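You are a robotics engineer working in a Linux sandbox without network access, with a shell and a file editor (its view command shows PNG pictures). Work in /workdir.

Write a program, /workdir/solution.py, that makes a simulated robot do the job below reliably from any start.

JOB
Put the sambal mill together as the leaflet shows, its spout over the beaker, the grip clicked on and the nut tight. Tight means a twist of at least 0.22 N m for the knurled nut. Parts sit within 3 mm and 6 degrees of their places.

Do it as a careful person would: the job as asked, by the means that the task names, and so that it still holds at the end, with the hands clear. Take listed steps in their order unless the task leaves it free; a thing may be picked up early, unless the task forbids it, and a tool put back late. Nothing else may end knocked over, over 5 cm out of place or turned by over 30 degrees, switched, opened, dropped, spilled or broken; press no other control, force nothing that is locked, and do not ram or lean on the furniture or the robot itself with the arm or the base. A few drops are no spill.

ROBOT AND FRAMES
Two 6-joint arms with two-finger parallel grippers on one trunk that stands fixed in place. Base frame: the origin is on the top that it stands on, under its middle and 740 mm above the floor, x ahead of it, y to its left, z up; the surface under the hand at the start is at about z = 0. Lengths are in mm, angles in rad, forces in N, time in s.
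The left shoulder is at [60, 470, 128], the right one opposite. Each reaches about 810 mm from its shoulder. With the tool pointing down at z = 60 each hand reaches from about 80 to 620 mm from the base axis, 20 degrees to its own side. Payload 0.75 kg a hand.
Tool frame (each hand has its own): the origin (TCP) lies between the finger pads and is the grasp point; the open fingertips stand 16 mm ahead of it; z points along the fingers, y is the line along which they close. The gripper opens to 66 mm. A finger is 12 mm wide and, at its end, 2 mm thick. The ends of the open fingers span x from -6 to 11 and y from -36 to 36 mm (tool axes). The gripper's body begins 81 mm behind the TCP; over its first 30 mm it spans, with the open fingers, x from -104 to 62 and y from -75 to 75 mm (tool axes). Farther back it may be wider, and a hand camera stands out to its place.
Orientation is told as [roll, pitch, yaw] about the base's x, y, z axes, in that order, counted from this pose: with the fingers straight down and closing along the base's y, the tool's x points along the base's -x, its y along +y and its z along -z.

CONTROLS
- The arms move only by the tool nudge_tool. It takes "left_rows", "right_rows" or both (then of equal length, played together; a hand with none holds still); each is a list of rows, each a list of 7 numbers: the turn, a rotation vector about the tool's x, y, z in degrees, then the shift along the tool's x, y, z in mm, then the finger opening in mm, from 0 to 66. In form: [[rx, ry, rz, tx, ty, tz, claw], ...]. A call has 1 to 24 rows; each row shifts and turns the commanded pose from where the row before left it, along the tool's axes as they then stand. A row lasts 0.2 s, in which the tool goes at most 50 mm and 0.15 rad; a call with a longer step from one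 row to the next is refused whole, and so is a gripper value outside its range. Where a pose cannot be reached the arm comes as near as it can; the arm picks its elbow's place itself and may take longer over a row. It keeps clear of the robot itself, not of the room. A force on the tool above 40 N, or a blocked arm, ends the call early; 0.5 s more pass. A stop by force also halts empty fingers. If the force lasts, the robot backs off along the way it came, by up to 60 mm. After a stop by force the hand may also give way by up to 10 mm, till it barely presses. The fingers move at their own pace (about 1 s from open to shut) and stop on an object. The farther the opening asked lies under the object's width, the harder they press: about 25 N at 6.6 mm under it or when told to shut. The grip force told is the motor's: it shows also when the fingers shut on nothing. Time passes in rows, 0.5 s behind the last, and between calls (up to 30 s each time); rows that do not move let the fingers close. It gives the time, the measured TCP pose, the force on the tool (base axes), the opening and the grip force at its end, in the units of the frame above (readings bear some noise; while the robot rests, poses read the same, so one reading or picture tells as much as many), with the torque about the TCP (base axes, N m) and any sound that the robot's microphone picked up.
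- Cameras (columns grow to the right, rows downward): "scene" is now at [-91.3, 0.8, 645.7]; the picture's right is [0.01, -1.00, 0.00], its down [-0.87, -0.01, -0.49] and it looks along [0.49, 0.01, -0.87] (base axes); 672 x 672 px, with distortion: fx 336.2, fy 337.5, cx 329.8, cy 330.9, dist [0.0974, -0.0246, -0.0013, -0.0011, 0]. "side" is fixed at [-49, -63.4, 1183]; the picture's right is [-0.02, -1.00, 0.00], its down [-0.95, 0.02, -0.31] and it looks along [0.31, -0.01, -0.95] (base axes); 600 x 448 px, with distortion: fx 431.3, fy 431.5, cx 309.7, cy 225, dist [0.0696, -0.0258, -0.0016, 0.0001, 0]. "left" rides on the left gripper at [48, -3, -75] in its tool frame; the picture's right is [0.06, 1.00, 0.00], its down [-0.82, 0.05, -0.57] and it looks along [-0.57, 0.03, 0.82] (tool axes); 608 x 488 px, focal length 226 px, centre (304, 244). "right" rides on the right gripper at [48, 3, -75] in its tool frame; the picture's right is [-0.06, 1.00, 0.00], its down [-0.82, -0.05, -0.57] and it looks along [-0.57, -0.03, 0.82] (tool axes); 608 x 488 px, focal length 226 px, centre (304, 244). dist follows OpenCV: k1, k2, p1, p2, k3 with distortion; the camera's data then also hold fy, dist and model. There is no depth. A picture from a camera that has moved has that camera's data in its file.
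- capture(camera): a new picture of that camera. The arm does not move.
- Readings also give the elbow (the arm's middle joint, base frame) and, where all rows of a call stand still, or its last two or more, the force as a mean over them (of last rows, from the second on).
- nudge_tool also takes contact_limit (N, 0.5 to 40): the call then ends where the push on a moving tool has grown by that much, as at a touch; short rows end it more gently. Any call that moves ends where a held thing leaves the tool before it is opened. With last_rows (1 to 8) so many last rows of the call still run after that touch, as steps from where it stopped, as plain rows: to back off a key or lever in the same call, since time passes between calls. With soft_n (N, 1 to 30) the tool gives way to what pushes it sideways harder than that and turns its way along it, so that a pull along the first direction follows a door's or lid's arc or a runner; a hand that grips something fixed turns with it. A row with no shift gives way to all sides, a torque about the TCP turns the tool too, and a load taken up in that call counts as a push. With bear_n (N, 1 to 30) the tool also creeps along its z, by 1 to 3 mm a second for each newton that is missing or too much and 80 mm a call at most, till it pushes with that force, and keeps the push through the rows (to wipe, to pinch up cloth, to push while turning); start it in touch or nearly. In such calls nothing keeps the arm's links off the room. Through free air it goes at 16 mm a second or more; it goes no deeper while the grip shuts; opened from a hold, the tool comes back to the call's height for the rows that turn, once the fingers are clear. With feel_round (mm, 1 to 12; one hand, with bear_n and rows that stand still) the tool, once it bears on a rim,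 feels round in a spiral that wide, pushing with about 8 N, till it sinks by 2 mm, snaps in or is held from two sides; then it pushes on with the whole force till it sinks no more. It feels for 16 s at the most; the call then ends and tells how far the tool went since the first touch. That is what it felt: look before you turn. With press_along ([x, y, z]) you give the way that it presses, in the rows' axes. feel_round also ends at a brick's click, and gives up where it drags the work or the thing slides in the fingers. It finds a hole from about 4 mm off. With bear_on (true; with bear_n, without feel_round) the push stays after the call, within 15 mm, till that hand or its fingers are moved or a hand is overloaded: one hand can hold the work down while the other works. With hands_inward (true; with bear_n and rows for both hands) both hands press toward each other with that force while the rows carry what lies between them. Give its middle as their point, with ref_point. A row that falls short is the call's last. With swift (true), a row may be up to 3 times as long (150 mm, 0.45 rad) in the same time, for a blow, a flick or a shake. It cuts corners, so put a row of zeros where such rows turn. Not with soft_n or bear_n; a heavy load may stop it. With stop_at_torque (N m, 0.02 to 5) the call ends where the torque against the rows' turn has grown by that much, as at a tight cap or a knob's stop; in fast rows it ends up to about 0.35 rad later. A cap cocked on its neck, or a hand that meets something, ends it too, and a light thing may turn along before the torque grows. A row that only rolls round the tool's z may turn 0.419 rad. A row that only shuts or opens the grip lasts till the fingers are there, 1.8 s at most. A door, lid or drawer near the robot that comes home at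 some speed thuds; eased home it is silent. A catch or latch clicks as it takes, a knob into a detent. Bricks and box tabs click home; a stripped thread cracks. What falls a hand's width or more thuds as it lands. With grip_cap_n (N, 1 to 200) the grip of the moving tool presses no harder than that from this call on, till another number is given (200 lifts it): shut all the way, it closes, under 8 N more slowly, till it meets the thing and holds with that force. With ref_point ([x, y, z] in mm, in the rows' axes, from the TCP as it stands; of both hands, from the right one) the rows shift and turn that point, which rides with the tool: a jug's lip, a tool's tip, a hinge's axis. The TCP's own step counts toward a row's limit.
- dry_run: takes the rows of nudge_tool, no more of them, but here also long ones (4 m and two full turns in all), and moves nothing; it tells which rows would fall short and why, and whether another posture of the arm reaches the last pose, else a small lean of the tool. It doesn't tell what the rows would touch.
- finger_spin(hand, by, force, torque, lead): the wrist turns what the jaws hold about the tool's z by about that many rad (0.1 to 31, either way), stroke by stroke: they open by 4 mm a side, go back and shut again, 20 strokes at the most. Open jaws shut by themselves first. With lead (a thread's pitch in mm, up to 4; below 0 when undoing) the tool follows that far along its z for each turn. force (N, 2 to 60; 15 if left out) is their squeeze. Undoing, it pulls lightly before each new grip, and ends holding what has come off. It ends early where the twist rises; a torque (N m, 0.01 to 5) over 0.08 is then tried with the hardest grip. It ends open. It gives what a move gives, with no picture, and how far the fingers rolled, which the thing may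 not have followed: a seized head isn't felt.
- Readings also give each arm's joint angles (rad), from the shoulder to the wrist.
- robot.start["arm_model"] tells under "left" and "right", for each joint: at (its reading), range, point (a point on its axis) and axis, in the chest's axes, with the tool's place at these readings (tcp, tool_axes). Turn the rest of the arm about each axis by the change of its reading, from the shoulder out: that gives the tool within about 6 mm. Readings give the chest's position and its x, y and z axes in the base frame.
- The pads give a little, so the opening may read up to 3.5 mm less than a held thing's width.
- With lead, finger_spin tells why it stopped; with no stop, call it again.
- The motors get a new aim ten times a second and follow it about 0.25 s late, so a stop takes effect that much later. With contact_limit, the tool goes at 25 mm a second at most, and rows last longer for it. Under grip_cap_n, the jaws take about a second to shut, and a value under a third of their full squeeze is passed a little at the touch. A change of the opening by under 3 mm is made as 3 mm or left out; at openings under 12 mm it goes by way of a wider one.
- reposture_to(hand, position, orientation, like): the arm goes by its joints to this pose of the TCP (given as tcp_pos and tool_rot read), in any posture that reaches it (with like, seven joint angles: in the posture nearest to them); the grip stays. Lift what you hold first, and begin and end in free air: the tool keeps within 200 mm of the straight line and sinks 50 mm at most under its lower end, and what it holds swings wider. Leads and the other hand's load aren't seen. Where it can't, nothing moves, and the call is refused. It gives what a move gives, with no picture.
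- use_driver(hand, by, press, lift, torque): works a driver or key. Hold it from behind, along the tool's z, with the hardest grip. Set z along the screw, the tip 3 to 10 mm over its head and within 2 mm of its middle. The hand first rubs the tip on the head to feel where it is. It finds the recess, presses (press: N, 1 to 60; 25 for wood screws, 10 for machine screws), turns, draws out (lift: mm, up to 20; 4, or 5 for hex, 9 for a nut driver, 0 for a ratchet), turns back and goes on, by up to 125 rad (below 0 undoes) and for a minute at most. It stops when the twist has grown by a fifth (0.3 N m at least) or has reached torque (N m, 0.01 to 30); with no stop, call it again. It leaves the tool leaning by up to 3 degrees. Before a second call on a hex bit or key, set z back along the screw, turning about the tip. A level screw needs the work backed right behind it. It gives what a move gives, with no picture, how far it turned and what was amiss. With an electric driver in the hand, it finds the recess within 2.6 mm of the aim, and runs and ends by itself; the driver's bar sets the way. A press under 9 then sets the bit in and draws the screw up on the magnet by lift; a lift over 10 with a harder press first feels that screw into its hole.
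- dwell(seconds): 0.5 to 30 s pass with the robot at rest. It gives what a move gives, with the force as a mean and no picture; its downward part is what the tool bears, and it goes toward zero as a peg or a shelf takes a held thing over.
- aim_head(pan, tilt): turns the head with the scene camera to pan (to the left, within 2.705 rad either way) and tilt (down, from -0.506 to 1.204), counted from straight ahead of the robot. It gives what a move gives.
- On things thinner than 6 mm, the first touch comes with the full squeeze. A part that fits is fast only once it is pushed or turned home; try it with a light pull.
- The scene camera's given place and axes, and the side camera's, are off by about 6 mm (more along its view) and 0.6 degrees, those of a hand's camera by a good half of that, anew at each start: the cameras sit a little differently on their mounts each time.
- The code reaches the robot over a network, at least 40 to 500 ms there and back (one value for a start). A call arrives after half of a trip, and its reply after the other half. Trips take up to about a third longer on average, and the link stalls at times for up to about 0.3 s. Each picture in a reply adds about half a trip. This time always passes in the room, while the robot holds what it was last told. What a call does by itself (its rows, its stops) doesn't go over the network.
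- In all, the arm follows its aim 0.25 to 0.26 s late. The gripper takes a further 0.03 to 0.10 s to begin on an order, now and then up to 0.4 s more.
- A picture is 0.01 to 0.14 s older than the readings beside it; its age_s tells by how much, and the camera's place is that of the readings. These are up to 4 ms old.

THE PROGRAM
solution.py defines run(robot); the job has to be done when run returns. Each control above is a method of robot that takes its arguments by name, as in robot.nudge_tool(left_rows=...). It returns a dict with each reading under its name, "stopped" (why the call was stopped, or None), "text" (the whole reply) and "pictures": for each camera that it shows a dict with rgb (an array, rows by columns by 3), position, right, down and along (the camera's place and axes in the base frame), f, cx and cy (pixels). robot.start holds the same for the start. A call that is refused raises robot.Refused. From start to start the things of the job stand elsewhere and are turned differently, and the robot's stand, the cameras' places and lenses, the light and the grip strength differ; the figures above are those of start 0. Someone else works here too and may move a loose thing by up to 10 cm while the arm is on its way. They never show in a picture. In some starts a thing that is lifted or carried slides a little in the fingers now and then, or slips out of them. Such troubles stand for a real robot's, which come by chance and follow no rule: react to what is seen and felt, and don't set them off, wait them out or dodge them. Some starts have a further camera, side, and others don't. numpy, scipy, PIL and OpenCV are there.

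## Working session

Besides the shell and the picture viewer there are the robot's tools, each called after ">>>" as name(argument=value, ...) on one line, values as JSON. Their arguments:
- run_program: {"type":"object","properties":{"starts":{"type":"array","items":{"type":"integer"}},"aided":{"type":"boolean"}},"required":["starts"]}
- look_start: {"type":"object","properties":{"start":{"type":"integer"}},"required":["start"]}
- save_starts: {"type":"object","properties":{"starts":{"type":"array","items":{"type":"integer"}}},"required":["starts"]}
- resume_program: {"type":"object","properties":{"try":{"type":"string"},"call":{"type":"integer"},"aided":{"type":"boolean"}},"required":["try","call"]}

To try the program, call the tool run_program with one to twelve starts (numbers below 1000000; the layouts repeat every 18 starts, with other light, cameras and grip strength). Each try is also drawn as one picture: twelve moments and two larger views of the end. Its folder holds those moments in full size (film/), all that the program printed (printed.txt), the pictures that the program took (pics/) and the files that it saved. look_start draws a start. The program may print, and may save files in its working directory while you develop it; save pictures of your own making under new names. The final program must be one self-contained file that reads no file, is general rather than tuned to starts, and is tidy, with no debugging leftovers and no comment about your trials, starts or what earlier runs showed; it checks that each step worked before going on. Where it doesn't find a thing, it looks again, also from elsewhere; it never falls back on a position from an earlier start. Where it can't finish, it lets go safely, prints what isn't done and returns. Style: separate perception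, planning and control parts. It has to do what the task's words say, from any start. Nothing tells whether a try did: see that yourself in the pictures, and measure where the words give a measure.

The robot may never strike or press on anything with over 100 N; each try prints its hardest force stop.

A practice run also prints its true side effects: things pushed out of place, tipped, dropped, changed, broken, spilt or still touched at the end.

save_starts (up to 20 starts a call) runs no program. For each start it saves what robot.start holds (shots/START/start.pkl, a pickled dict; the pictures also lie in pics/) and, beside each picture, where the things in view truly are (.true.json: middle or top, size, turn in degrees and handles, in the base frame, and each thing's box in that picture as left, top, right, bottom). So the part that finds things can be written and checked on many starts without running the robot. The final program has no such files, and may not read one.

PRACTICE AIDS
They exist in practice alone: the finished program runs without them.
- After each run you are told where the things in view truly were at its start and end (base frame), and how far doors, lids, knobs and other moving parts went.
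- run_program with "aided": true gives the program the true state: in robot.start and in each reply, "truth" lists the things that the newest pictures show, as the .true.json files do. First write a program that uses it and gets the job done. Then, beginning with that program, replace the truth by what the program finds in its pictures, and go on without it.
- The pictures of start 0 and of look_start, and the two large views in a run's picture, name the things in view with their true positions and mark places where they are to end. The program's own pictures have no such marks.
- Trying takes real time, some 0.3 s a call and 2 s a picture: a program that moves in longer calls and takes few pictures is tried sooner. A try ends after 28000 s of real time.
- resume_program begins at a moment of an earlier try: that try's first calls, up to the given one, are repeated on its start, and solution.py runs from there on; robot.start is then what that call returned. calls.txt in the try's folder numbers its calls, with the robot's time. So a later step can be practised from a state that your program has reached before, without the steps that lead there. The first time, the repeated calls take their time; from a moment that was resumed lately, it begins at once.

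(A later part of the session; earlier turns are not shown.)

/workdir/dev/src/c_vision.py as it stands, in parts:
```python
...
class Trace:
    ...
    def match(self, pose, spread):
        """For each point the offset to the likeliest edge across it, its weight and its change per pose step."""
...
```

```bash
cd /workdir/dev; cat > lg.py <<'E'
import sys,glob,re
run=glob.glob(f'/workdir/runs/{sys.argv[1]}*')[0]; rs=[tuple(map(int,a.split('-'))) for a in sys.argv[2:] if a[0].isdigit()]; v='v' in sys.argv
for l in open(run+'/log.txt'):
    m=re.match(r'\[(\d+)\]( +)',l)
    if m and any(a<=int(m[1])<=b for a,b in rs) and (v or len(m[2])==1) and ' seen ' not in l: print(re.sub(r'\[ ','[',l.strip())[:140])
E
python lg.py 021 70-104; python lg.py 021 110-125 v; python lg.py 021 204-259 265-300; python lg.py 021 296-317 v; python lg.py 021 318-400; python lg.py 021 400-440 v;  python sh.py 021 125 198 203 317 355 360_1 440 size=300 cols=5
```

```text
[70] plan pan left 2.29 True [-29.21 38.71 80.87 -31.49 86.93 -46.04] [-72.94 23.55 92.59 43.5 68.94 74. ]
[72] part pan 0.67 1147.34 [0.76 1.55 -0.89 -0. -0. -0.7 ] [0.19 0.08 0.25]
[75] part pan 0.67 1374.41 [0.1 -0.31 0.4 -0. -0. -2.14] [0.1 0.06 0.16]
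[83] at [0.13 0.39 -0.22] [0.14 1.07 -2.78]
[84] width 4.80 25.30
[87] held pan 0.64 1314.06 [4.06 0.54 0.44 -0.16 -0.16 -2.8 ] [0.12 0.04 0.15 0.14 0.17 0.27]
[92] held pan 0.56 1334.85 [-0.06 -0.09 0.33 -0.17 0.22 -1.5 ] [0.08 0.04 0.12 0.13 0.15 0.1 ]
[92] mill 0.73 175.76 tip [-1.2 -1.08 -1.9 ] [-0.17 0.17 0.43]
[92] over [[0. 0. 0.]] [-1.32 -1.47 -1.18 -0.08 -0.16 2.26]
[110]   firm/slid 0.53 0.53 [-0.01 0. 0.01 0.01 0. -0.01]
[110] held pan 0.53 1343.81 [-0.02 -0.02 0.28 -0.08 -0.04 -0.05] [0.09 0.05 0.13 0.15 0.16 0.1 ]
[110] mill 0.72 931.44 tip [-0.93 4.3 1.14] [-0.65 -0.86 -0.23]
[111]   down [0.67 2.27 -16.63] 7.93 [-0.6 -0.5 2. ]
[112]   down [-0.64 -0.38 -11.11] 5.54 [0.9 -2.3 1.5]
[113]   down [0.14 -0.01 -7.42] 3.70 [0.8 -0.6 1.7]
[114]   down [0.29 0.28 -4.93] 2.47 [0.9 -1.4 1.9]
[115]   down [-0.02 0.79 -3.03] 2.00 [0.6 -2. 1.8]
[116]   down [0.62 0.42 0.21] 2.00 [1.5 -1.6 0.9]
[116] aimed [0.62 0.41 -0.29 0.64 -0.1 -0.02]
[117]   down [-0.02 0.44 -8.15] 3.50 [0.3 -2.9 2.8]
[118]   down [-0.08 1.16 -5.42] 3.50 [1. -2.9 2. ]
[119]   down [0.14 1.23 -2.61] 3.50 [1.3 -2.8 2.6]
[120]   down [0.13 1.55 0.98] 3.50 [1.3 -2.1 1.6]
[120] left -5.00 [1.3 -2.1 1.6]
[121]   down [-0.2 -0.33 -0.32] 2.00 [1.3 -3.3 2.3]
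[122]   down [-0.32 -0.22 -6.93] 3.50 [0.8 -1.3 4.6]
[123]   down [-0.3 -0.19 -6.97] 3.50 [-0.9 -2.1 7.5]
[123] left -0.53 [-0.9 -2.1 7.5]
[125]   firm/slid 0.56 0.56 [-0.01 0. 0. 0.01 -0.01 0.01]
[125] held pan 0.56 1370.50 [0.27 -0.09 1.15 -0.83 -0.67 0.35] [0.1 0.05 0.14 0.16 0.17 0.11]
[125] SEAT pan [0.18 -0.37 3.43 -2. -1.31 0.31]
[205] plan stone left 1.38 True [-47.04 8.42 134.21 -47.97 59.25 -43.09] [-44.23 21.99 93.96 -46.76 51.87 -93.15]
[207] part stone 0.83 395.06 [0.57 0.14 -0.45 -0. -0. -1.05] [0.27 0.19 0.57]
[210] part stone 0.79 453.30 [-0.05 -0.59 0.14 0. -0. 0.66] [0.2 0.17 0.27]
[218] at [-0.26 0.05 0.38] [0.4 0.66 0.68]
[219] width 57.00 24.80
[222] held stone 0.95 511.47 [-0.32 -0.13 0.6 -0.01 0.48 -0.13] [0.19 0.17 0.18 0.55 0.56 0.49]
[227] held stone 0.82 511.47 [-0.07 0.01 -0.05 -0.21 0.26 -0.03] [0.16 0.19 0.18 0.57 0.48 0.43]
[227] mill 0.76 629.17 tip [0.24 0.29 0.09] [0.18 -0.21 -0.25]
[227] over [[0. 0. 0.]] [-0.1 -0.36 1.35 0.07 -0.65 -0.23]
[244] held stone 0.55 512.18 [-0.07 -0.12 0.07 -0.15 0.21 -0.09] [0.21 0.22 0.2 0.65 0.6 0.46]
[244] mill 0.70 1620.86 tip [0.59 0.09 -0.44] [-0.21 0.03 0.08]
[251] aimed [-0.36 0.29 -0.8 1.49 0.06 0.15]
[253] left 2.44 [0.1 0.8 7.8]
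[254] left -5.00 [-4.8 1.3 -1.5]
[257] left -2.08 [-3.7 5.7 8. ]
[259] held stone 0.58 514.36 [-0.06 -1.06 -0.62 0.91 -1.26 0.34] [0.18 0.26 0.24 0.76 0.56 0.59]
[259] SEAT stone [-0.19 -0.29 -0.12 -0.73 -0.79 0.43]
[266] plan spacer left 1.49 True [-15.69 14.5 128.86 -30.88 72.44 -26.54] [-41.91 27.23 83.71 -46.51 66.94 -83.52]
[268] part spacer 0.90 159.33 [0.61 -0.52 -2.97 0. 0. 0. ] [0.57 0.3 1.94]
[271] part spacer 0.94 239.73 [-0.16 -0.05 -1.14 0. 0. 0. ] [0.25 0.14 1.07]
[280] at [0.28 0.37 -1.5 ] [0.32 -0.04 -0.3 ]
[281] width 16.60 25.20
[284] held spacer 0.93 230.72 [0.07 0.23 1.12 0.23 -1.3 -0.01] [0.22 0.13 0.68 0.84 0.81 1.5 ]
[287] held spacer 0.88 232.10 [0.12 0.16 0.06 -0.43 0.34 0. ] [0.17 0.16 0.52 0.72 0.65 0.7 ]
[287] mill 0.75 590.27 tip [0.63 -0.18 -0.15] [0.32 -0.23 -0.08]
[289] held spacer 0.90 231.24 [-0.04 0.03 -0.16 -0.24 0.09 -0. ] [0.15 0.15 0.52 0.7 0.63 0.7 ]
[289] mill 0.69 528.07 tip [-0.25 0.49 -0.03] [-0.07 -0.03 -0.01]
[289] over (array([5.9 , 33.48,  0.  ]), array([-2.43, -13.79,   0.  ])) [0.48 13.43 -1.84 -0.04 0.26 -0.36]
[296] aimed [0.39 0.05 -0.97 -0.13 -0.2 -0.08]
[299] left -4.65 [8.5 -9.2 1.9]
[296]   down [0.39 0.05 -0.47] 2.00 [8.5 -9.1 2.5]
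[296] aimed [0.39 0.05 -0.97 -0.13 -0.2 -0.08]
[297]   down [0.67 -0.12 -6.89] 3.50 [9.1 -8.9 3.5]
[298]   down [0.9 0.26 -3.73] 3.50 [9. -9.4 2.4]
[299]   down [0.59 0.19 -0.35] 3.50 [8.5 -9.2 1.9]
[299] left -4.65 [8.5 -9.2 1.9]
[300]   down [0.36 -0.22 -93.82] 14.00 [8.3 -9. 3.1]
[301]   down [0.41 0.25 -83.49] 14.00 [4.9 -6.8 3.2]
[302]   down [0.32 0.54 -74.25] 14.00 [2.9 -4.1 3.6]
[303]   down [0.29 0.36 -61.41] 14.00 [0.8 -1. 4.5]
[304]   down [0.17 0.66 -48.6 ] 14.00 [1.8 -2.5 4.1]
[305]   down [0.29 0.66 -34.76] 14.00 [1.2 -2.8 3.7]
[306]   down [0.12 0.4 -23.21] 11.59 [1.1 -2.4 4. ]
[307]   down [0.29 0.51 -15.86] 7.74 [0.8 -1.9 3.3]
[308]   down [0.32 0.68 -11.2 ] 5.29 [1.7 -2.5 4.1]
[309]   down [0.4 0.82 -7.22] 3.73 [1. -3.2 3.4]
[310]   down [0.23 0.86 -6.15] 2.41 [2.4 -4.1 5.3]
[311]   down [0.3 0.61 -3.36] 2.49 [3.3 -3.9 5.1]
[312]   down [0.3 0.69 -2.6 ] 2.00 [2.6 -6.2 4.8]
[313]   down [0.13 0.63 -0.09] 2.00 [1.7 -4.1 5.2]
[314]   down [0.22 0.67 -0.91] 3.50 [1.4 -4.2 4.1]
[315]   down [0.02 0.69 2.58] 3.50 [1. -4.3 4.1]
[315] left -2.50 [1. -4.3 4.1]
[317]   firm/slid 0.61 0.63 [0.18 0.24 2.36 -1.34 0.99 0.11]
[317] held spacer 0.61 245.90 [-0.96 -1.25 0.4 -7.24 5.48 -0.26] [0.2 0.23 1.1 1. 1.04 1.65]
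[317] SEAT spacer [-1.56 -2.42 -2.22 -9.05 4.88 0.03]
[322] held spacer 0.92 255.39 [-0.35 -0.2 -0.29 -1.35 0.91 0.01] [0.12 0.12 0.54 0.72 0.62 0.7 ]
[322] mill 0.71 785.57 tip [0.05 0.2 -0.64] [0.28 -0.29 -0.11]
[324] held spacer 0.92 255.39 [0.05 -0.06 0.03 0.17 0.01 0. ] [0.11 0.11 0.53 0.72 0.62 0.7 ]
[324] mill 0.63 514.18 tip [0.38 0.23 0.81] [-0.12 -0. 0.01]
[324] over (array([12.  , 20.78,  0.  ]), array([-9.5 , -16.45,   0.  ])) [10.89 15.78 -2.94 -0.22 0.06 0.11]
[331] aimed [0.56 -0.46 0.07 -0.69 -0.68 0.16]
[336] left -5.00 [6.3 -9. 4.5]
[353] left -2.50 [7.8 -8.3 8.4]
[355] held spacer 0.58 259.04 [0.3 0.69 0.17 0.44 -0.33 0.03] [0.14 0.14 1.18 0.99 0.96 1.63]
[355] SEAT spacer [-0.77 -1.45 -2.41 -2.62 -1.94 1.47]
[356] TEXT None | left hand out of reach, approached as far as the arm can: row 1 (row 1: the arm can't take that pose from this posture; sh
[360] mill 0.72 1067.94 tip [0.5 0.52 -0.11] [0.25 -0.27 -0.09]
[360] fitted spacer [0.9 0.9 0.89] 94.02 [-0.11 -0.47 0.41 -0.67 0.31 -0.01] [0.34 0.56 2.64 1.8 1.71 5. ]
[360] PLACED spacer 0.90 [-0.1 -0.47 0.41 -0.67 0.3 0. ]
[360] CHECKPOINT spacer 360
[362] plan runner left 0.40 True [-79.08 42.28 63.96 22.81 53.65 126.76] [-63.99 16.77 87.26 18.96 53.69 137.83]
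[365] part runner 0.69 836.23 [-2.31 1.27 1.19 -0. 0. -14.73] [0.16 0.15 0.47]
[368] part runner 0.85 966.54 [0.02 0.18 -0.03 -0. -0. 0.48] [0.1 0.1 0.21]
[375] at [-0.2 0.48 0.21] [-0.07 0.31 -0.13]
[376] width 24.60 24.50
[379] held runner 0.84 748.10 [0.83 -0.34 -0.28 -0.28 -1.06 -0.14] [0.11 0.1 0.17 0.08 0.09 0.61]
[384] held runner 0.74 748.44 [-0.03 -0.09 0.01 -0.06 0.06 -0.04] [0.09 0.13 0.17 0.1 0.08 0.53]
[384] mill 0.60 581.91 tip [-0.3 0.46 -0.83] [0.2 0.03 0.04]
[388] held runner 0.76 750.27 [0.05 0.1 -0.05 0.09 -0.05 -0.05] [0.11 0.13 0.17 0.1 0.09 0.5 ]
[388] mill 0.52 444.95 tip [-0.36 0.69 0.52] [-0.2 -0.07 0.01]
[388] over (array([9.38, 53.18,  0.  ]), array([-33.71, -28.28,   0.  ])) [37.27 20.95 24.28 -3.97 -1.21 0.09]
[397] aimed [0.6 5.72 -6.15 -0.03 0.45 0.32]
[397] left 10.15 [4.8 -12.6 8.8]
[400] left 5.94 [2.5 -6.6 10. ]
[400]   down [-4.01 -1.58 -10.94] 4.00 [2.5 -6.6 10. ]
[400] left 5.94 [2.5 -6.6 10. ]
[402]   down [-3.83 -1.64 -10.88] 4.00 [2.3 -5.1 12.2]
[402] left 5.88 [2.3 -5.1 12.2]
[404]   down [-4.65 -1.45 -10.4 ] 4.00 [-1. 2.4 8. ]
[405]   down [-5.79 -0.46 -10.15] 4.00 [3.7 -3.8 13.8]
[410]   firm/slid 0.21 0.63 [-13.49 8.05 2.42 10.15 16.99 -1.46]
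[410] held runner 0.63 758.39 [-10.73 5.7 1.97 7.5 14.67 -1.36] [0.12 0.19 0.18 0.22 0.13 0.6 ]
[410] mill 0.65 353.50 tip [-0.25 0.43 -0.62] [0.19 0.01 0.03]
[414]   firm/slid 0.66 0.66 [0. 0.01 -0.04 0.02 0.01 -0.13]
[414] held runner 0.66 760.34 [-0.07 0.13 -0.2 0.13 0.1 -0.15] [0.11 0.18 0.19 0.14 0.1 0.47]
[414] mill 0.77 355.88 tip [0.08 -0.05 0.44] [-0.15 -0.02 0.05]
[414] over (array([9.38, 53.18,  0.  ]), array([-33.71, -28.28,   0.  ])) [34.19 28.43 1.58 -0.47 -0.25 -0.48]
[416]   down [0.39 0.49 -14.75] 7.55 [5.2 -12.4 0.9]
[417]   down [0.65 0.01 -10.16] 4.92 [5.1 -12.2 1.2]
[418]   down [0.48 0.24 -7.98] 3.39 [4.5 -11.4 1.1]
[419]   down [0.16 -0.24 -4.69] 3.06 [4.4 -10.4 0.3]
[420]   down [-0.21 -0.26 -3.19] 2.00 [4.2 -12.2 0.9]
[421]   down [-0.33 -0.43 -1.92] 2.00 [2.8 -10.1 1.4]
[422]   down [9.79 4.11 -2.41] 2.00 [0.3 1.9 -4.3]
[423]   down [8.39 5.07 -3.23] 2.00 [0.8 -6.3 0.1]
[424]   down [2.6 2.81 0.78] 3.09 [1.7 -9.3 2.8]
[424] aimed [2.6 2.81 0.28 0.18 0.07 -0.6 ]
[425]   down [2.4 3.11 -8.65] 3.50 [3. -9.3 5.6]
[426]   down [2.29 3.23 -8.7 ] 4.00 [1.8 -6.9 5.9]
[427]   down [1.61 3.64 -8.69] 4.00 [0.8 -7.8 8.3]
[427] left 3.69 [0.8 -7.8 8.3]
[428] left -5.00 [1.9 -2.3 -3.6]
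[429]   down [-1.1 0.4 -93.6] 14.00 [2. -3.5 1. ]
[430]   down [-0.71 1.16 -87.17] 14.00 [4.3 -0.8 2.9]
[431]   down [-1.78 1.77 -77.63] 14.00 [5.6 -2.7 6.1]
[432]   down [-2.45 2.4 -66.79] 14.00 [8.9 -6.3 5.4]
[433]   down [-2.65 2.56 -53.94] 14.00 [13.1 -10.4 6.7]
[434]   down [-2.98 3.02 -46.27] 14.00 [14.9 -15.5 7.5]
[435]   down [-1.39 2.19 -33.74] 14.00 [15.6 -18.1 7.9]
[436]   down [-0.51 1.83 -26.5 ] 11.25 [14.1 -17.6 12.9]
[437]   down [-0.79 2.62 -26.32] 10.17 [11.9 -14.4 17. ]
[437] left 27.82 [11.9 -14.4 17. ]
[438] TEXT stopped in row 11 (left hand): the held thing left the tool; the commanded pose is now the measured one | left joints allow a tur
[438] left -7.50 [2. -2.1 1. ]
[440]   firm/slid 0.23 0.23 [-5.49 3.42 -0.93 2.96 5.84 -2.55]
[440] held runner 0.23 546.74 [-0.82 -0.92 -1.54 -0.57 2.14 -2.09] [0.47 0.5 0.37 0.39 0.36 1.02]
[440] Traceback (most recent call last):
```

View /workdir/v/a.png

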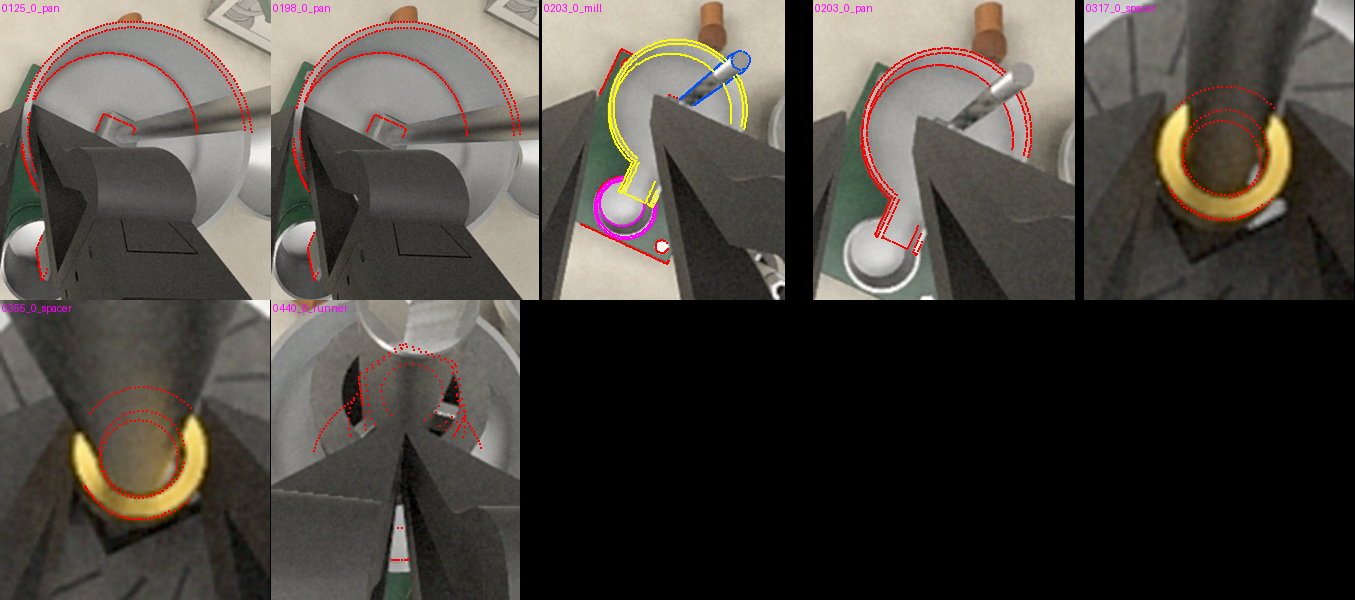

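```bash
cd /workdir; ls dev dev/src runs; wc -l dev/src/*
```

```text
dev:
build.sh
camlib.py
dbg.py
ed.py
f1.py
f2.py
fr.py
fr2.py
g1.py
j2.py
j3.py
j4.py
j5.py
j6.py
j7.py
joint.py
k1.py
k2.py
k3.py
lay0.pkl
lay1.pkl
lay10.pkl
lay11.pkl
lay12.pkl
lay13.pkl
lay14.pkl
lay15.pkl
lay16.pkl
lay17.pkl
lay2.pkl
lay3.pkl
lay4.pkl
lay5.pkl
lay6.pkl
lay7.pkl
lay8.pkl
lay9.pkl
lg.py
lib0.py
m1.py
mklay.py
p1.py
p2.py
pl1.py
pl2.py
rec.py
s1.py
sh.py
sheet.py
src
src_ctx3
t_ctl.py
t_data.py
t_feel.py
t_fine.py
t_fing.py
t_run.py
t_sv.py
tools.py
truth.py

dev/src:
a_head.py
b_shapes.py
c_vision.py
d_survey.py
e_hand.py
e_world.py
f_kin.py
g_clear.py
h_grasps.py
k_arm.py
m_job.py

runs:
002_start5
003_start0
004_start0
005_start0
006_start0
007_start3
008_start3
009_start3
010_start0
011_start3
012_start18
012_start19
012_start20
012_start21
012_start22
012_start23
012_start24
012_start25
012_start26
013_start22
014_start0
015_start0
016_start0
017_start0
018_start0
019_start0
020_start0
021_start0
  284 dev/src/a_head.py
  126 dev/src/b_shapes.py
  205 dev/src/c_vision.py
  160 dev/src/d_survey.py
  100 dev/src/e_hand.py
   98 dev/src/e_world.py
   53 dev/src/f_kin.py
   94 dev/src/g_clear.py
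  183 dev/src/h_grasps.py
  166 dev/src/k_arm.py
  278 dev/src/m_job.py
 1747 total
```

```bash
cd /workdir/dev; cat src/k_arm* ; cat build.sh; cat t_run.py
```

```text
# ======================================================================================================
# Control: one arm
# ======================================================================================================

FRICTION = np.array([0.4, 0.5, 0.5, 0.45, 0.25, 0.45])


class Load(NamedTuple):
    """A part in the fingers and its pose in the hand's frame."""
    name: str
    pose: np.ndarray


class Arm:
    """One arm with its gripper and camera. Poses are true ones, save for reading and command."""

    def __init__(self, robot, side, world):
        self.robot, self.side, self.world = robot, side, world
        self._note(robot.start)
        self.command, self.claw = self.reading, 66.0
        self.sag = np.array([0.0, 0.14, -0.45, 0.0, 0.15, 0.0])
        self.told_mount = self.mount = inverse(self.reading) @ View(robot.start['pictures'][side]).pose
        self.mounts, self.view, self.load = [], None, None
        self.free_push, self.lost = 3.5, 0.0

    def _note(self, reply):
        self.reply = reply
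        axes = Rotation.from_euler('xyz', self.read('tool_rot')).as_matrix() @ TOOL_DOWN
        self.reading = frame(self.read('tcp_pos'), axes)

    def read(self, name):
        return self.reply[f'{self.side}_{name}']

    @property
    def width(self):
        return self.read('gripper_width')

    @property
    def offsets(self):
        return self.world.calibration.offsets(self.side)

    @property
    def joints(self):
        return joints_for(self.side, self.reading) + self.offsets

    @property
    def pose(self):
        return tool_pose(self.side, self.joints)

    def as_read(self, pose):
        return tool_pose(self.side, joints_for(self.side, pose) - self.offsets)

    def send(self, commands, **options):
        """Runs a row for each commanded pose; tells whether they all ran."""
        for first in range(0, len(commands), 24):
            poses = [self.command] + commands[first:first + 24]
            steps = [inverse(a) @ b for a, b in zip(poses, poses[1:])]
            rows = [[round(float(value), 5) for value in (*rotvec(step[:3, :3]), *step[:3, 3], self.claw)]
                    for step in steps]
            self._note(self.robot.nudge_tool(**{f'{self.side}_rows': rows}, **options))
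            if self.reply['stopped'] or 'short' in self.reply['text']:
                self.command = self.reading
                return False
            self.command = poses[-1]
        return True

    def go(self, *route, step=45.0):
        """Goes by these joint angles, makes up for the joints' friction and learns how they sag."""
        change = route[-1] - (route[-2] if len(route) > 1 else self.joints)
        aims = [joints - self.offsets + self.sag for joints in route]
        last = aims[-1] + FRICTION * np.sign(change) * (np.abs(change) > 0.15)
        stops = [joints_for(self.side, self.command)] + aims[:-1] + [last]
        line = [aim for a, b in zip(stops, stops[1:]) for aim in joint_line(self.side, a, b, step, min(7.5, step / 3))]
        if not self.send([tool_pose(self.side, aim) for aim in line + [last, aims[-1]]]):
            raise Trouble(f'the {self.side} arm was held up')
        self.lost = 0.0
        self.sag += 0.6 * np.clip(route[-1] - self.joints, -1, 1)

    def reach(self, pose, step=15.0):
        """A short move to a pose, repeated while the hand is still turned amiss."""
        for _ in range(3):
            self.go(joints_for(self.side, pose), step=step)
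            if np.linalg.norm(step_between(self.pose, pose)[3:]) < 0.6:
                break

    def glide(self, shift, step=8.0, rest=1):
        """Shifts the command without turning it."""
        shift = self.as_read(shifted(self.pose, shift))[:3, 3] - self.reading[:3, 3]
        count = int(np.ceil(np.linalg.norm(shift) / step)) or 1
        return self.send([shifted(self.command, shift * min(row / count, 1)) for row in range(1, count + rest + 1)])

    def descend(self, point, target, steer=True, push=3.5, stride=8.0):
        """Lowers a point of the hand to the target, steering it on the way while the joints are in motion.
        It stops where it pushes by that many newtons; gives the height that is left."""
        reach = (target - SHOULDERS[self.side]) * (1, 1, 0)
        out, across = unit(reach), np.cross(UP, unit(reach))
        miss = target - carry(self.pose, point)
        while miss[2] < -0.7 and not self.held_up(push):
            height = -miss[2]
            step = np.clip(height / 3 + self.lost / 3, 2.0 if steer else 3.5, stride)
            shift = -UP * step
            if steer:
                way = np.sign(miss @ across)
                lag = (joints_for(self.side, self.command) - joints_for(self.side, self.reading))[0]
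                slack = np.radians(max(0.0, 0.15 - way * lag)) * np.linalg.norm(reach)
                shift += out * np.clip(0.9 * miss @ out, -0.45 * step, 0.45 * step)
                shift += across * (0.6 * miss @ across + way * slack) * (abs(miss @ across) > 0.4)
            ran = self.glide(shift, 4.0)
            miss, force = target - carry(self.pose, point), self.read('contact_force')[2]
            say('  down', miss, step, self.read('contact_force'), level=2)
            if height + miss[2] > 0.7 * step:
                self.free_push, self.lost = np.clip(force, 2.0, 5.0), 0.0
            else:
                self.lost += step - height - miss[2]
            if not ran:
                break
        return max(-miss[2], 0.0)

    def held_up(self, push):
        return self.lost > 12 + 1.7 * push or (self.lost > 3 and self.read('contact_force')[2] > self.free_push + push)

    def ease_off(self):
        """Takes back the push with which a descent has ended."""
        self.glide(UP * self.lost)
        self.lost = 0.0

    def rise(self, height, step=12.0):
        """Lifts the hand straight up by about that much, or as far as the arm reaches."""
        top, self.lost = self.pose[2, 3] + height, 0.0
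        for _ in range(4):
            lift = top - self.pose[2, 3]
            while lift > 4 and joint_room(joints_for(self.side, shifted(self.pose, UP * lift))) < -8:
                lift -= 4
            if lift <= 4:
                break
            self.glide(UP * lift, step)

    def wiggle(self, point, radius, twist):
        """Circles a point of the hand ever wider and twists the hand about it, keeping the push."""
        start, height = self.command, self.pose[2, 3]
        pivot = carry(start, point)
        commands = []
        for row in range(1, 24):
            swell = min(1.0, 0.5 + row / 32)
            shift = turn('z', row * 52) @ (radius * swell, 0, 0)
            commands.append(frame(pivot + shift, turn('z', twist * swell * np.sin(row * 0.62))) @ shifted(start, -pivot))
        self.send(commands + [start])
        self.lost = max(self.lost - height + self.pose[2, 3], 0.0)

    def grip(self, opening, **options):
        self.claw = opening
        self.send([self.command] * 3, **options)

    def look(self):
        """A picture of the hand's camera, placed truly and with the fingers masked."""
        picture = self.robot.capture(camera=self.side)['pictures'][self.side]
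        view = View(picture)
        self.reading = view.pose @ inverse(self.told_mount)
        if self.width > 60 and len(self.mounts) < 3:
            mount, score = fit_mount(picture, self.told_mount, self.width)
            self.mounts += [step_between(self.told_mount, mount)] * (score > 0.5)
            self.mount = stepped(self.told_mount, np.median(self.mounts or [np.zeros(6)], 0))
        view.pose = self.pose @ self.mount
        mask_fingers(view, self.pose, self.width)
        self.view = view
        return view
#!/bin/bash
# build.sh RESUME_PKL|None "step step"
cd /workdir/dev; for f in src/*.py dbg.py ${3:-t_run.py}; do cat $f; echo; echo; done > ../solution.py
python - "$1" "$2" <<'P'
import sys,re
s=open('/workdir/solution.py').read(); r=None if sys.argv[1]=='None' else '/workdir/runs/'+sys.argv[1]
s=re.sub(r'RESUME, STEPS = .*', f'RESUME, STEPS = {r!r}, {sys.argv[2].split()!r}', s); open('/workdir/solution.py','w').write(s); compile(s,'s','exec')
P
RESUME, STEPS = None, ['beaker', 'pan', 'stone']
def run(robot):
    robot = Rec(robot)
    try:
        if RESUME: job = restore(robot, RESUME)
        else:
            job = Job(robot); job.get_bearings()
            say('cal', job.world.calibration.state, [step_between(a.told_mount, a.mount) for a in job.arms.values()]); checkpoint(job, 'bearings')
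        for n in STEPS:
            job.fit(n); checkpoint(job, n); robot.save()
    except Exception:
        say(traceback.format_exc(), level=0)
    robot.save()
```

```bash
cd /workdir/dev; cat src/m_job*
```

```text
# ======================================================================================================
# Control: the job
# ======================================================================================================

class Seat(NamedTuple):
    """Heights of a part's underside: when it is fitted, when it comes over the spindle's or pin's tip and when it
    meets what guides it; that guide's name, and the turn after which the part fits again (0: any)."""
    height: float
    entry: float
    tight: float
    guide: str
    period: int = 0


SEATS = {'beaker': Seat(PLATE_TOP, 15, 15, 'base'), 'pan': Seat(FLANGE_TOP, SPINDLE_TOP, BOSS_TOP, 'base', 360),
         'stone': Seat(74, SPINDLE_TOP, BOSS_TOP, 'base', 90),
         'spacer': Seat(BOSS_TOP, SPINDLE_TOP, SPINDLE_TOP, 'spindle'),
         'runner': Seat(96.4, SPINDLE_TOP, SPINDLE_TOP, 'spindle'), 'hopper': Seat(111.5, SPINDLE_TOP, 117.5, 'runner'),
         'crank': Seat(162.4, SPINDLE_TOP, SPINDLE_TOP - 14, 'spindle', 60),
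         'spring': Seat(179.4, SPINDLE_TOP, SPINDLE_TOP, 'spindle'),
         'nut': Seat(212, SPINDLE_TOP, SPINDLE_TOP, 'spindle'), 'grip': Seat(172.8, 197.4, 197.4, 'crank')}
SPACER_FALL, APPROACH = 11.0, 26.0
PARKED = {'left': frame((290, 480, 320), TOOL_DOWN), 'right': frame((290, -480, 320), TOOL_DOWN)}


class Job:
    """Takes the steps of the leaflet."""

    def __init__(self, robot):
        self.robot, self.world = robot, World()
        self.arms = {side: Arm(robot, side, self.world) for side in SHOULDERS}

    # ---- getting about -----------------------------------------------------------------------------------

    def obstacles(self, *but):
        return Obstacles(self.world.things(*but), self.world.clutter)

    def travel(self, arm, pose):
        """Takes an arm to a pose by a free way; the other arm is parked first."""
        for other in self.arms.values():
            if other is not arm:
                self.park(other)
        self.route(arm, pose)

    def route(self, arm, pose):
        bulk = Bulk(max(arm.claw, arm.width), load_corners(*arm.load) if arm.load else None)
        arm.go(*find_route(arm.side, arm.joints, joints_for(arm.side, pose), bulk, self.obstacles()))

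    def park(self, arm):
        if np.linalg.norm(arm.pose[:3, 3] - PARKED[arm.side][:3, 3]) > 50:
            self.route(arm, PARKED[arm.side])

    # ---- looking -----------------------------------------------------------------------------------------

    def head_view(self):
        for arm in self.arms.values():
            self.park(arm)
        view = View(self.robot.capture(camera='scene')['pictures']['scene'])
        view.pose = self.head_fix @ view.pose
        return view

    def calibrate(self, arm):
        """Shows the base to the hand's camera from four postures that differ widely."""
        world, visited = self.world, []
        middle = carry(world.base, (-20, 0, 60))
        choices = [joints for distance in (230, 300)
                   for joints in viewpoints(arm.side, middle, arm.mount, self.obstacles(), distance, 262)]
        while world.calibration.count(arm.side) < 4:
            if len(visited) > 8 or not choices:
                raise Trouble(f'the {arm.side} camera does not find the base')
            apart = [min(np.linalg.norm((joints - other) * (3, 3, 3, 1, 2, 0.5)) for other in visited) if visited
                     else -np.abs(joints - arm.joints).max() for joints in choices]
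            visited.append(choices[int(np.argmax(apart))])
            self.travel(arm, tool_pose(arm.side, visited[-1]))
            view, rough = arm.look(), world.calibration.count(arm.side) < 2
            doubt = doubt_from_camera(view.pose, world.base, *((10, 2.5) if rough else (4, 1)))
            fit = world.sight_mill(view, world.base, doubt, 70 if rough else 18)
            if fit and fit.length > 400:
                world.calibration.add(arm.side, arm.joints, view, fit)

    def get_bearings(self):
        """Finds the base and the leaflet, and calibrates both arms and the head camera on the base."""
        self.head_fix = np.eye(4)
        head, world = self.head_view(), self.world
        if not world.find_mill(head):
            raise Trouble('the base is not to be seen')
        seen = world.base
        for arm in self.arms.values():
            self.calibrate(arm)
        fit = fit_shape(head, world.mill(), seen, doubt_from_camera(head.pose, world.base, 7, 0.6), ROBOT_BODY,
                        prior=world.base)
        self.head_fix = world.base @ inverse(fit.pose)

    def survey(self):
        """Notes from the head where the loose parts and all else on the table are."""
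        world, view = self.world, self.head_view()
        world.survey(view, [name for name in SEATS if name not in world.fitted])
        world.clutter = find_clutter(view, world.things())

    def sight_load(self, arm, view, doubt=(0.7, 0.3, 0.7, 0.7, 1.2, 0.7)):
        """Fits the part in the fingers anew."""
        name, held = arm.load
        fit = seek_held(view, name, arm.pose, held, doubt)
        say('held', name, fit.score, fit.length, step_between(arm.pose @ held, fit.pose), np.sqrt(np.diag(fit.covariance)))
        show(view, name, fit.pose)
        if fit.score < 0.3:
            raise Trouble(f'the {name} does not sit in the fingers as it should')
        arm.load = Load(name, inverse(arm.pose) @ fit.pose)

    def sight_mill(self, arm, view, before=None, guide='spindle'):
        """The mill's fit as this hand sees it from here, building on a fit made close by."""
        pose = before.pose if before else self.world.base
        doubt = 2 * before.covariance + doubt_from_camera(view.pose, pose, 0.4, 0.1) if before else \
            doubt_from_camera(view.pose, pose, 2.0, 0.5)
        others = [(SHAPES[arm.load.name], arm.pose @ arm.load.pose)] if arm.load else []
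        fit = self.world.sight_mill(view, pose, doubt, 3 if before else 8, others, **{guide: 2.0})
        return fit or Fit(pose, 0.0, 0.0, doubt)

    # ---- taking ------------------------------------------------------------------------------------------

    def goals(self, name):
        """(penalty, pose) of each way in which the part may end."""
        seat, world = SEATS[name], self.world
        place = frame((RING_X * (name == 'beaker'), 0, seat.height + SPACER_FALL * (name == 'spacer')))
        if name == 'crank':
            place = place @ standing(0, 0, 0, yaw_of(world.fitted['runner']) + 30)
        if name == 'grip':
            place = world.fitted['crank'] @ frame((CRANK_LENGTH, 0, seat.height - SEATS['crank'].height))
        return [(0.0, goal) for goal in spun(world.base @ place, range(0, 360, seat.period or 15))]

    def take(self, name, move):
        """Grasps a part with the move's hold and lifts it."""
        arm, grasp, world = self.arms[move.side], GRASPS[name], self.world
        arm.claw = grasp.opening
        self.travel(arm, lookout(arm.side, world.loose[name] @ move.hold, LOOKS[name][1], self.obstacles()))
        for lift, reach in ((30, 25), (0, 5)):
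            if not world.sight_loose(arm.look(), name, reach):
                raise Trouble(f'the {name} is not where it was')
            if lift:
                self.route(arm, shifted(world.loose[name] @ move.hold, UP * (lift + 15)))
                arm.reach(shifted(world.loose[name] @ move.hold, UP * lift))
        pose, tips = world.loose[name], np.array([2.75, 0, 17])
        target = carry(pose @ move.hold, tips)
        if arm.descend(tips, target) > 3:
            raise Trouble(f'something is in the way of the fingers at the {name}')
        say('at', target - carry(arm.pose, tips), step_between(arm.pose, pose @ move.hold)[3:])
        held = inverse(arm.pose) @ pose
        held[1, 3] -= carry(held, carry(move.hold, tips))[1]
        arm.grip(0.0)
        say('width', arm.width, arm.read('grip_force'))
        if not max(grasp.width - 5, 0.8) < arm.width < grasp.width + 4:
            raise Trouble(f'the fingers missed the {name}')
        arm.load = Load(name, held)
        del world.loose[name]
        arm.rise(HOVER - 20, 10.0)
        self.sight_load(arm, arm.look(), (1.5, 0.6, 1.5, 1.5, 2.5, 1.5))

    # ---- placing -----------------------------------------------------------------------------------------

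    def bring_over(self, arm, place):
        """Brings the load over its place on the mill and looks at both; gives the mill's fit."""
        name, seat, mill = arm.load.name, SEATS[arm.load.name], None
        entry = np.r_[place[:2, 3], seat.entry]
        above = frame(entry + UP * APPROACH, place[:3, :3])
        shifts = [np.zeros(3)]
        if seat.guide in ('spindle', 'crank'):
            shifts = side_looks(arm.side, arm.view, arm.mount, self.world.base @ above @ inverse(arm.load.pose),
                                arm.load, carry(self.world.base, entry))
        for shift in shifts:
            hand = shifted((mill.pose if mill else self.world.base) @ above @ inverse(arm.load.pose), shift)
            if mill is None:
                self.travel(arm, shifted(hand, UP * 6))
            arm.reach(hand)
            view = arm.look()
            self.sight_load(arm, view)
            mill = self.sight_mill(arm, view, mill, seat.guide)
        hand = mill.pose @ above @ inverse(arm.load.pose)
        say('over', shifts, step_between(arm.pose, hand))
        if np.linalg.norm(step_between(arm.pose, hand)[3:]) > 1.2:
            arm.reach(hand)
        arm.glide((hand - arm.pose)[:3, 3] * (1, 1, 0))
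        return mill

    def work_down(self, arm, target, enough, push=3.5):
        """Lowers the load toward the target, wiggling it where it sticks; tells whether it came near enough."""
        origin, twist = arm.load.pose[:3, 3], 4.0 * bool(SEATS[arm.load.name].period)
        left = arm.descend(origin, target, False, push, 4.0)
        for radius in (3.5, 4.5, 5.5):
            say('left', left - enough, arm.read('contact_force'))
            if left < enough:
                break
            arm.wiggle(origin, radius, twist)
            left = arm.descend(origin, target, False, push, 4.0)
        return left < enough

    def thread_on(self, arm, place):
        """Brings the load onto what guides it; gives the mill's fit, or None where it did not go on."""
        name, seat = arm.load.name, SEATS[arm.load.name]
        mill = self.bring_over(arm, place)

        def spot(height):
            return carry(mill.pose, np.r_[place[:2, 3], height])

        if seat.entry - seat.tight > APPROACH:
            if arm.descend(arm.load.pose[:3, 3], spot(seat.tight + APPROACH), stride=14.0) > 5:
                return None
            view = arm.look()
            self.sight_load(arm, view)
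            mill.covariance = mill.covariance + doubt_from_camera(view.pose, mill.pose, 0.5, 0.1)
            mill = self.sight_mill(arm, view, mill, seat.guide)
        arm.descend(arm.load.pose[:3, 3], spot(seat.tight + 0.5))
        say('aimed', step_between(arm.pose @ arm.load.pose, mill.pose @ frame(np.r_[place[:2, 3], seat.tight], place[:3, :3])))
        depth = min(8.0, seat.tight - seat.height)
        return mill if self.work_down(arm, spot(seat.tight - depth - 1), 1 + depth / 2) else None

    def seat(self, arm, place, mill):
        """Slides the load down to its place; tells whether it is seen to sit there."""
        name = arm.load.name
        goal = mill.pose @ place
        bottom = np.r_[(arm.pose @ arm.load.pose)[:2, 3], goal[2, 3]]
        arm.descend(arm.load.pose[:3, 3], bottom + UP * (16 if name == 'crank' else 4), push=8.0, stride=14.0)
        beyond = 0.0 if name == 'spacer' else 5.0
        self.work_down(arm, bottom - UP * beyond, beyond + 2.5, 3.5 if GRASPS[name].wall else 5.0)
        arm.ease_off()
        self.sight_load(arm, arm.look(), (1.5, 0.5, 1.5, 2, 3, 1.5))
        pose = arm.pose @ arm.load.pose
        say('SEAT', name, step_between(goal, pose), level=0)
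        return abs(pose[2, 3] - goal[2, 3]) < 3 and angle_between(pose[:3, 2], goal[:3, 2]) < 4

    def let_go(self, arm, height):
        """Opens the fingers and lifts the hand by that height."""
        arm.grip(GRASPS[arm.load.name].let_go)
        arm.load = None
        arm.rise(height)

    def put(self, arm, goal):
        """Fits the load to the mill."""
        name, seat, world = arm.load.name, SEATS[arm.load.name], self.world
        place = inverse(world.base) @ goal
        for _ in range(3):
            mill = self.thread_on(arm, place)
            if mill and self.seat(arm, place, mill):
                break
            arm.rise(seat.entry + APPROACH - (arm.pose @ arm.load.pose)[2, 3], 8.0)
        else:
            raise Trouble(f'the {name} does not go on')
        yaw = yaw_of(inverse(mill.pose) @ arm.pose @ arm.load.pose)
        place = standing(*place[:2, 3], seat.height, yaw)
        self.let_go(arm, max(seat.entry + APPROACH - seat.height, HOVER - 20))
        world.fitted[name] = place
        arm.glide(-unit(arm.pose[:3, 2] * (1, 1, 0)) * 45, 12.0)
        view = arm.look()
        mill = self.sight_mill(arm, view)
        fit = world.sight_fitted(view, name, mill.pose, place)
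        say('PLACED', name, fit.score, step_between(place, fit.pose), level=0)

    def set_down(self, arm, goal):
        """Puts the load on the table."""
        name, held = arm.load
        self.travel(arm, shifted(goal @ inverse(held), UP * (HOVER - 20)))
        arm.descend(held[:3, 3], goal[:3, 3] + UP * 3, stride=14.0)
        arm.descend(held[:3, 3], goal[:3, 3] - UP * 8, False)
        arm.ease_off()
        self.world.loose[name] = goal
        self.let_go(arm, HOVER)

    def fit(self, name):
        for _ in range(3):
            self.survey()
            seat = SEATS[name]
            move, final = plan_move(name, self.world.loose[name], self.goals(name),
                                    seat.entry + APPROACH + 6 - seat.height, self.obstacles(name))
            say('plan', name, move.side, move.cost, final, joints_for(move.side, self.world.loose[name] @ move.hold),
                joints_for(move.side, move.goal @ move.hold))
            self.take(name, move)
            if final:
                return self.put(self.arms[move.side], move.goal)
            self.set_down(self.arms[move.side], move.goal)
```

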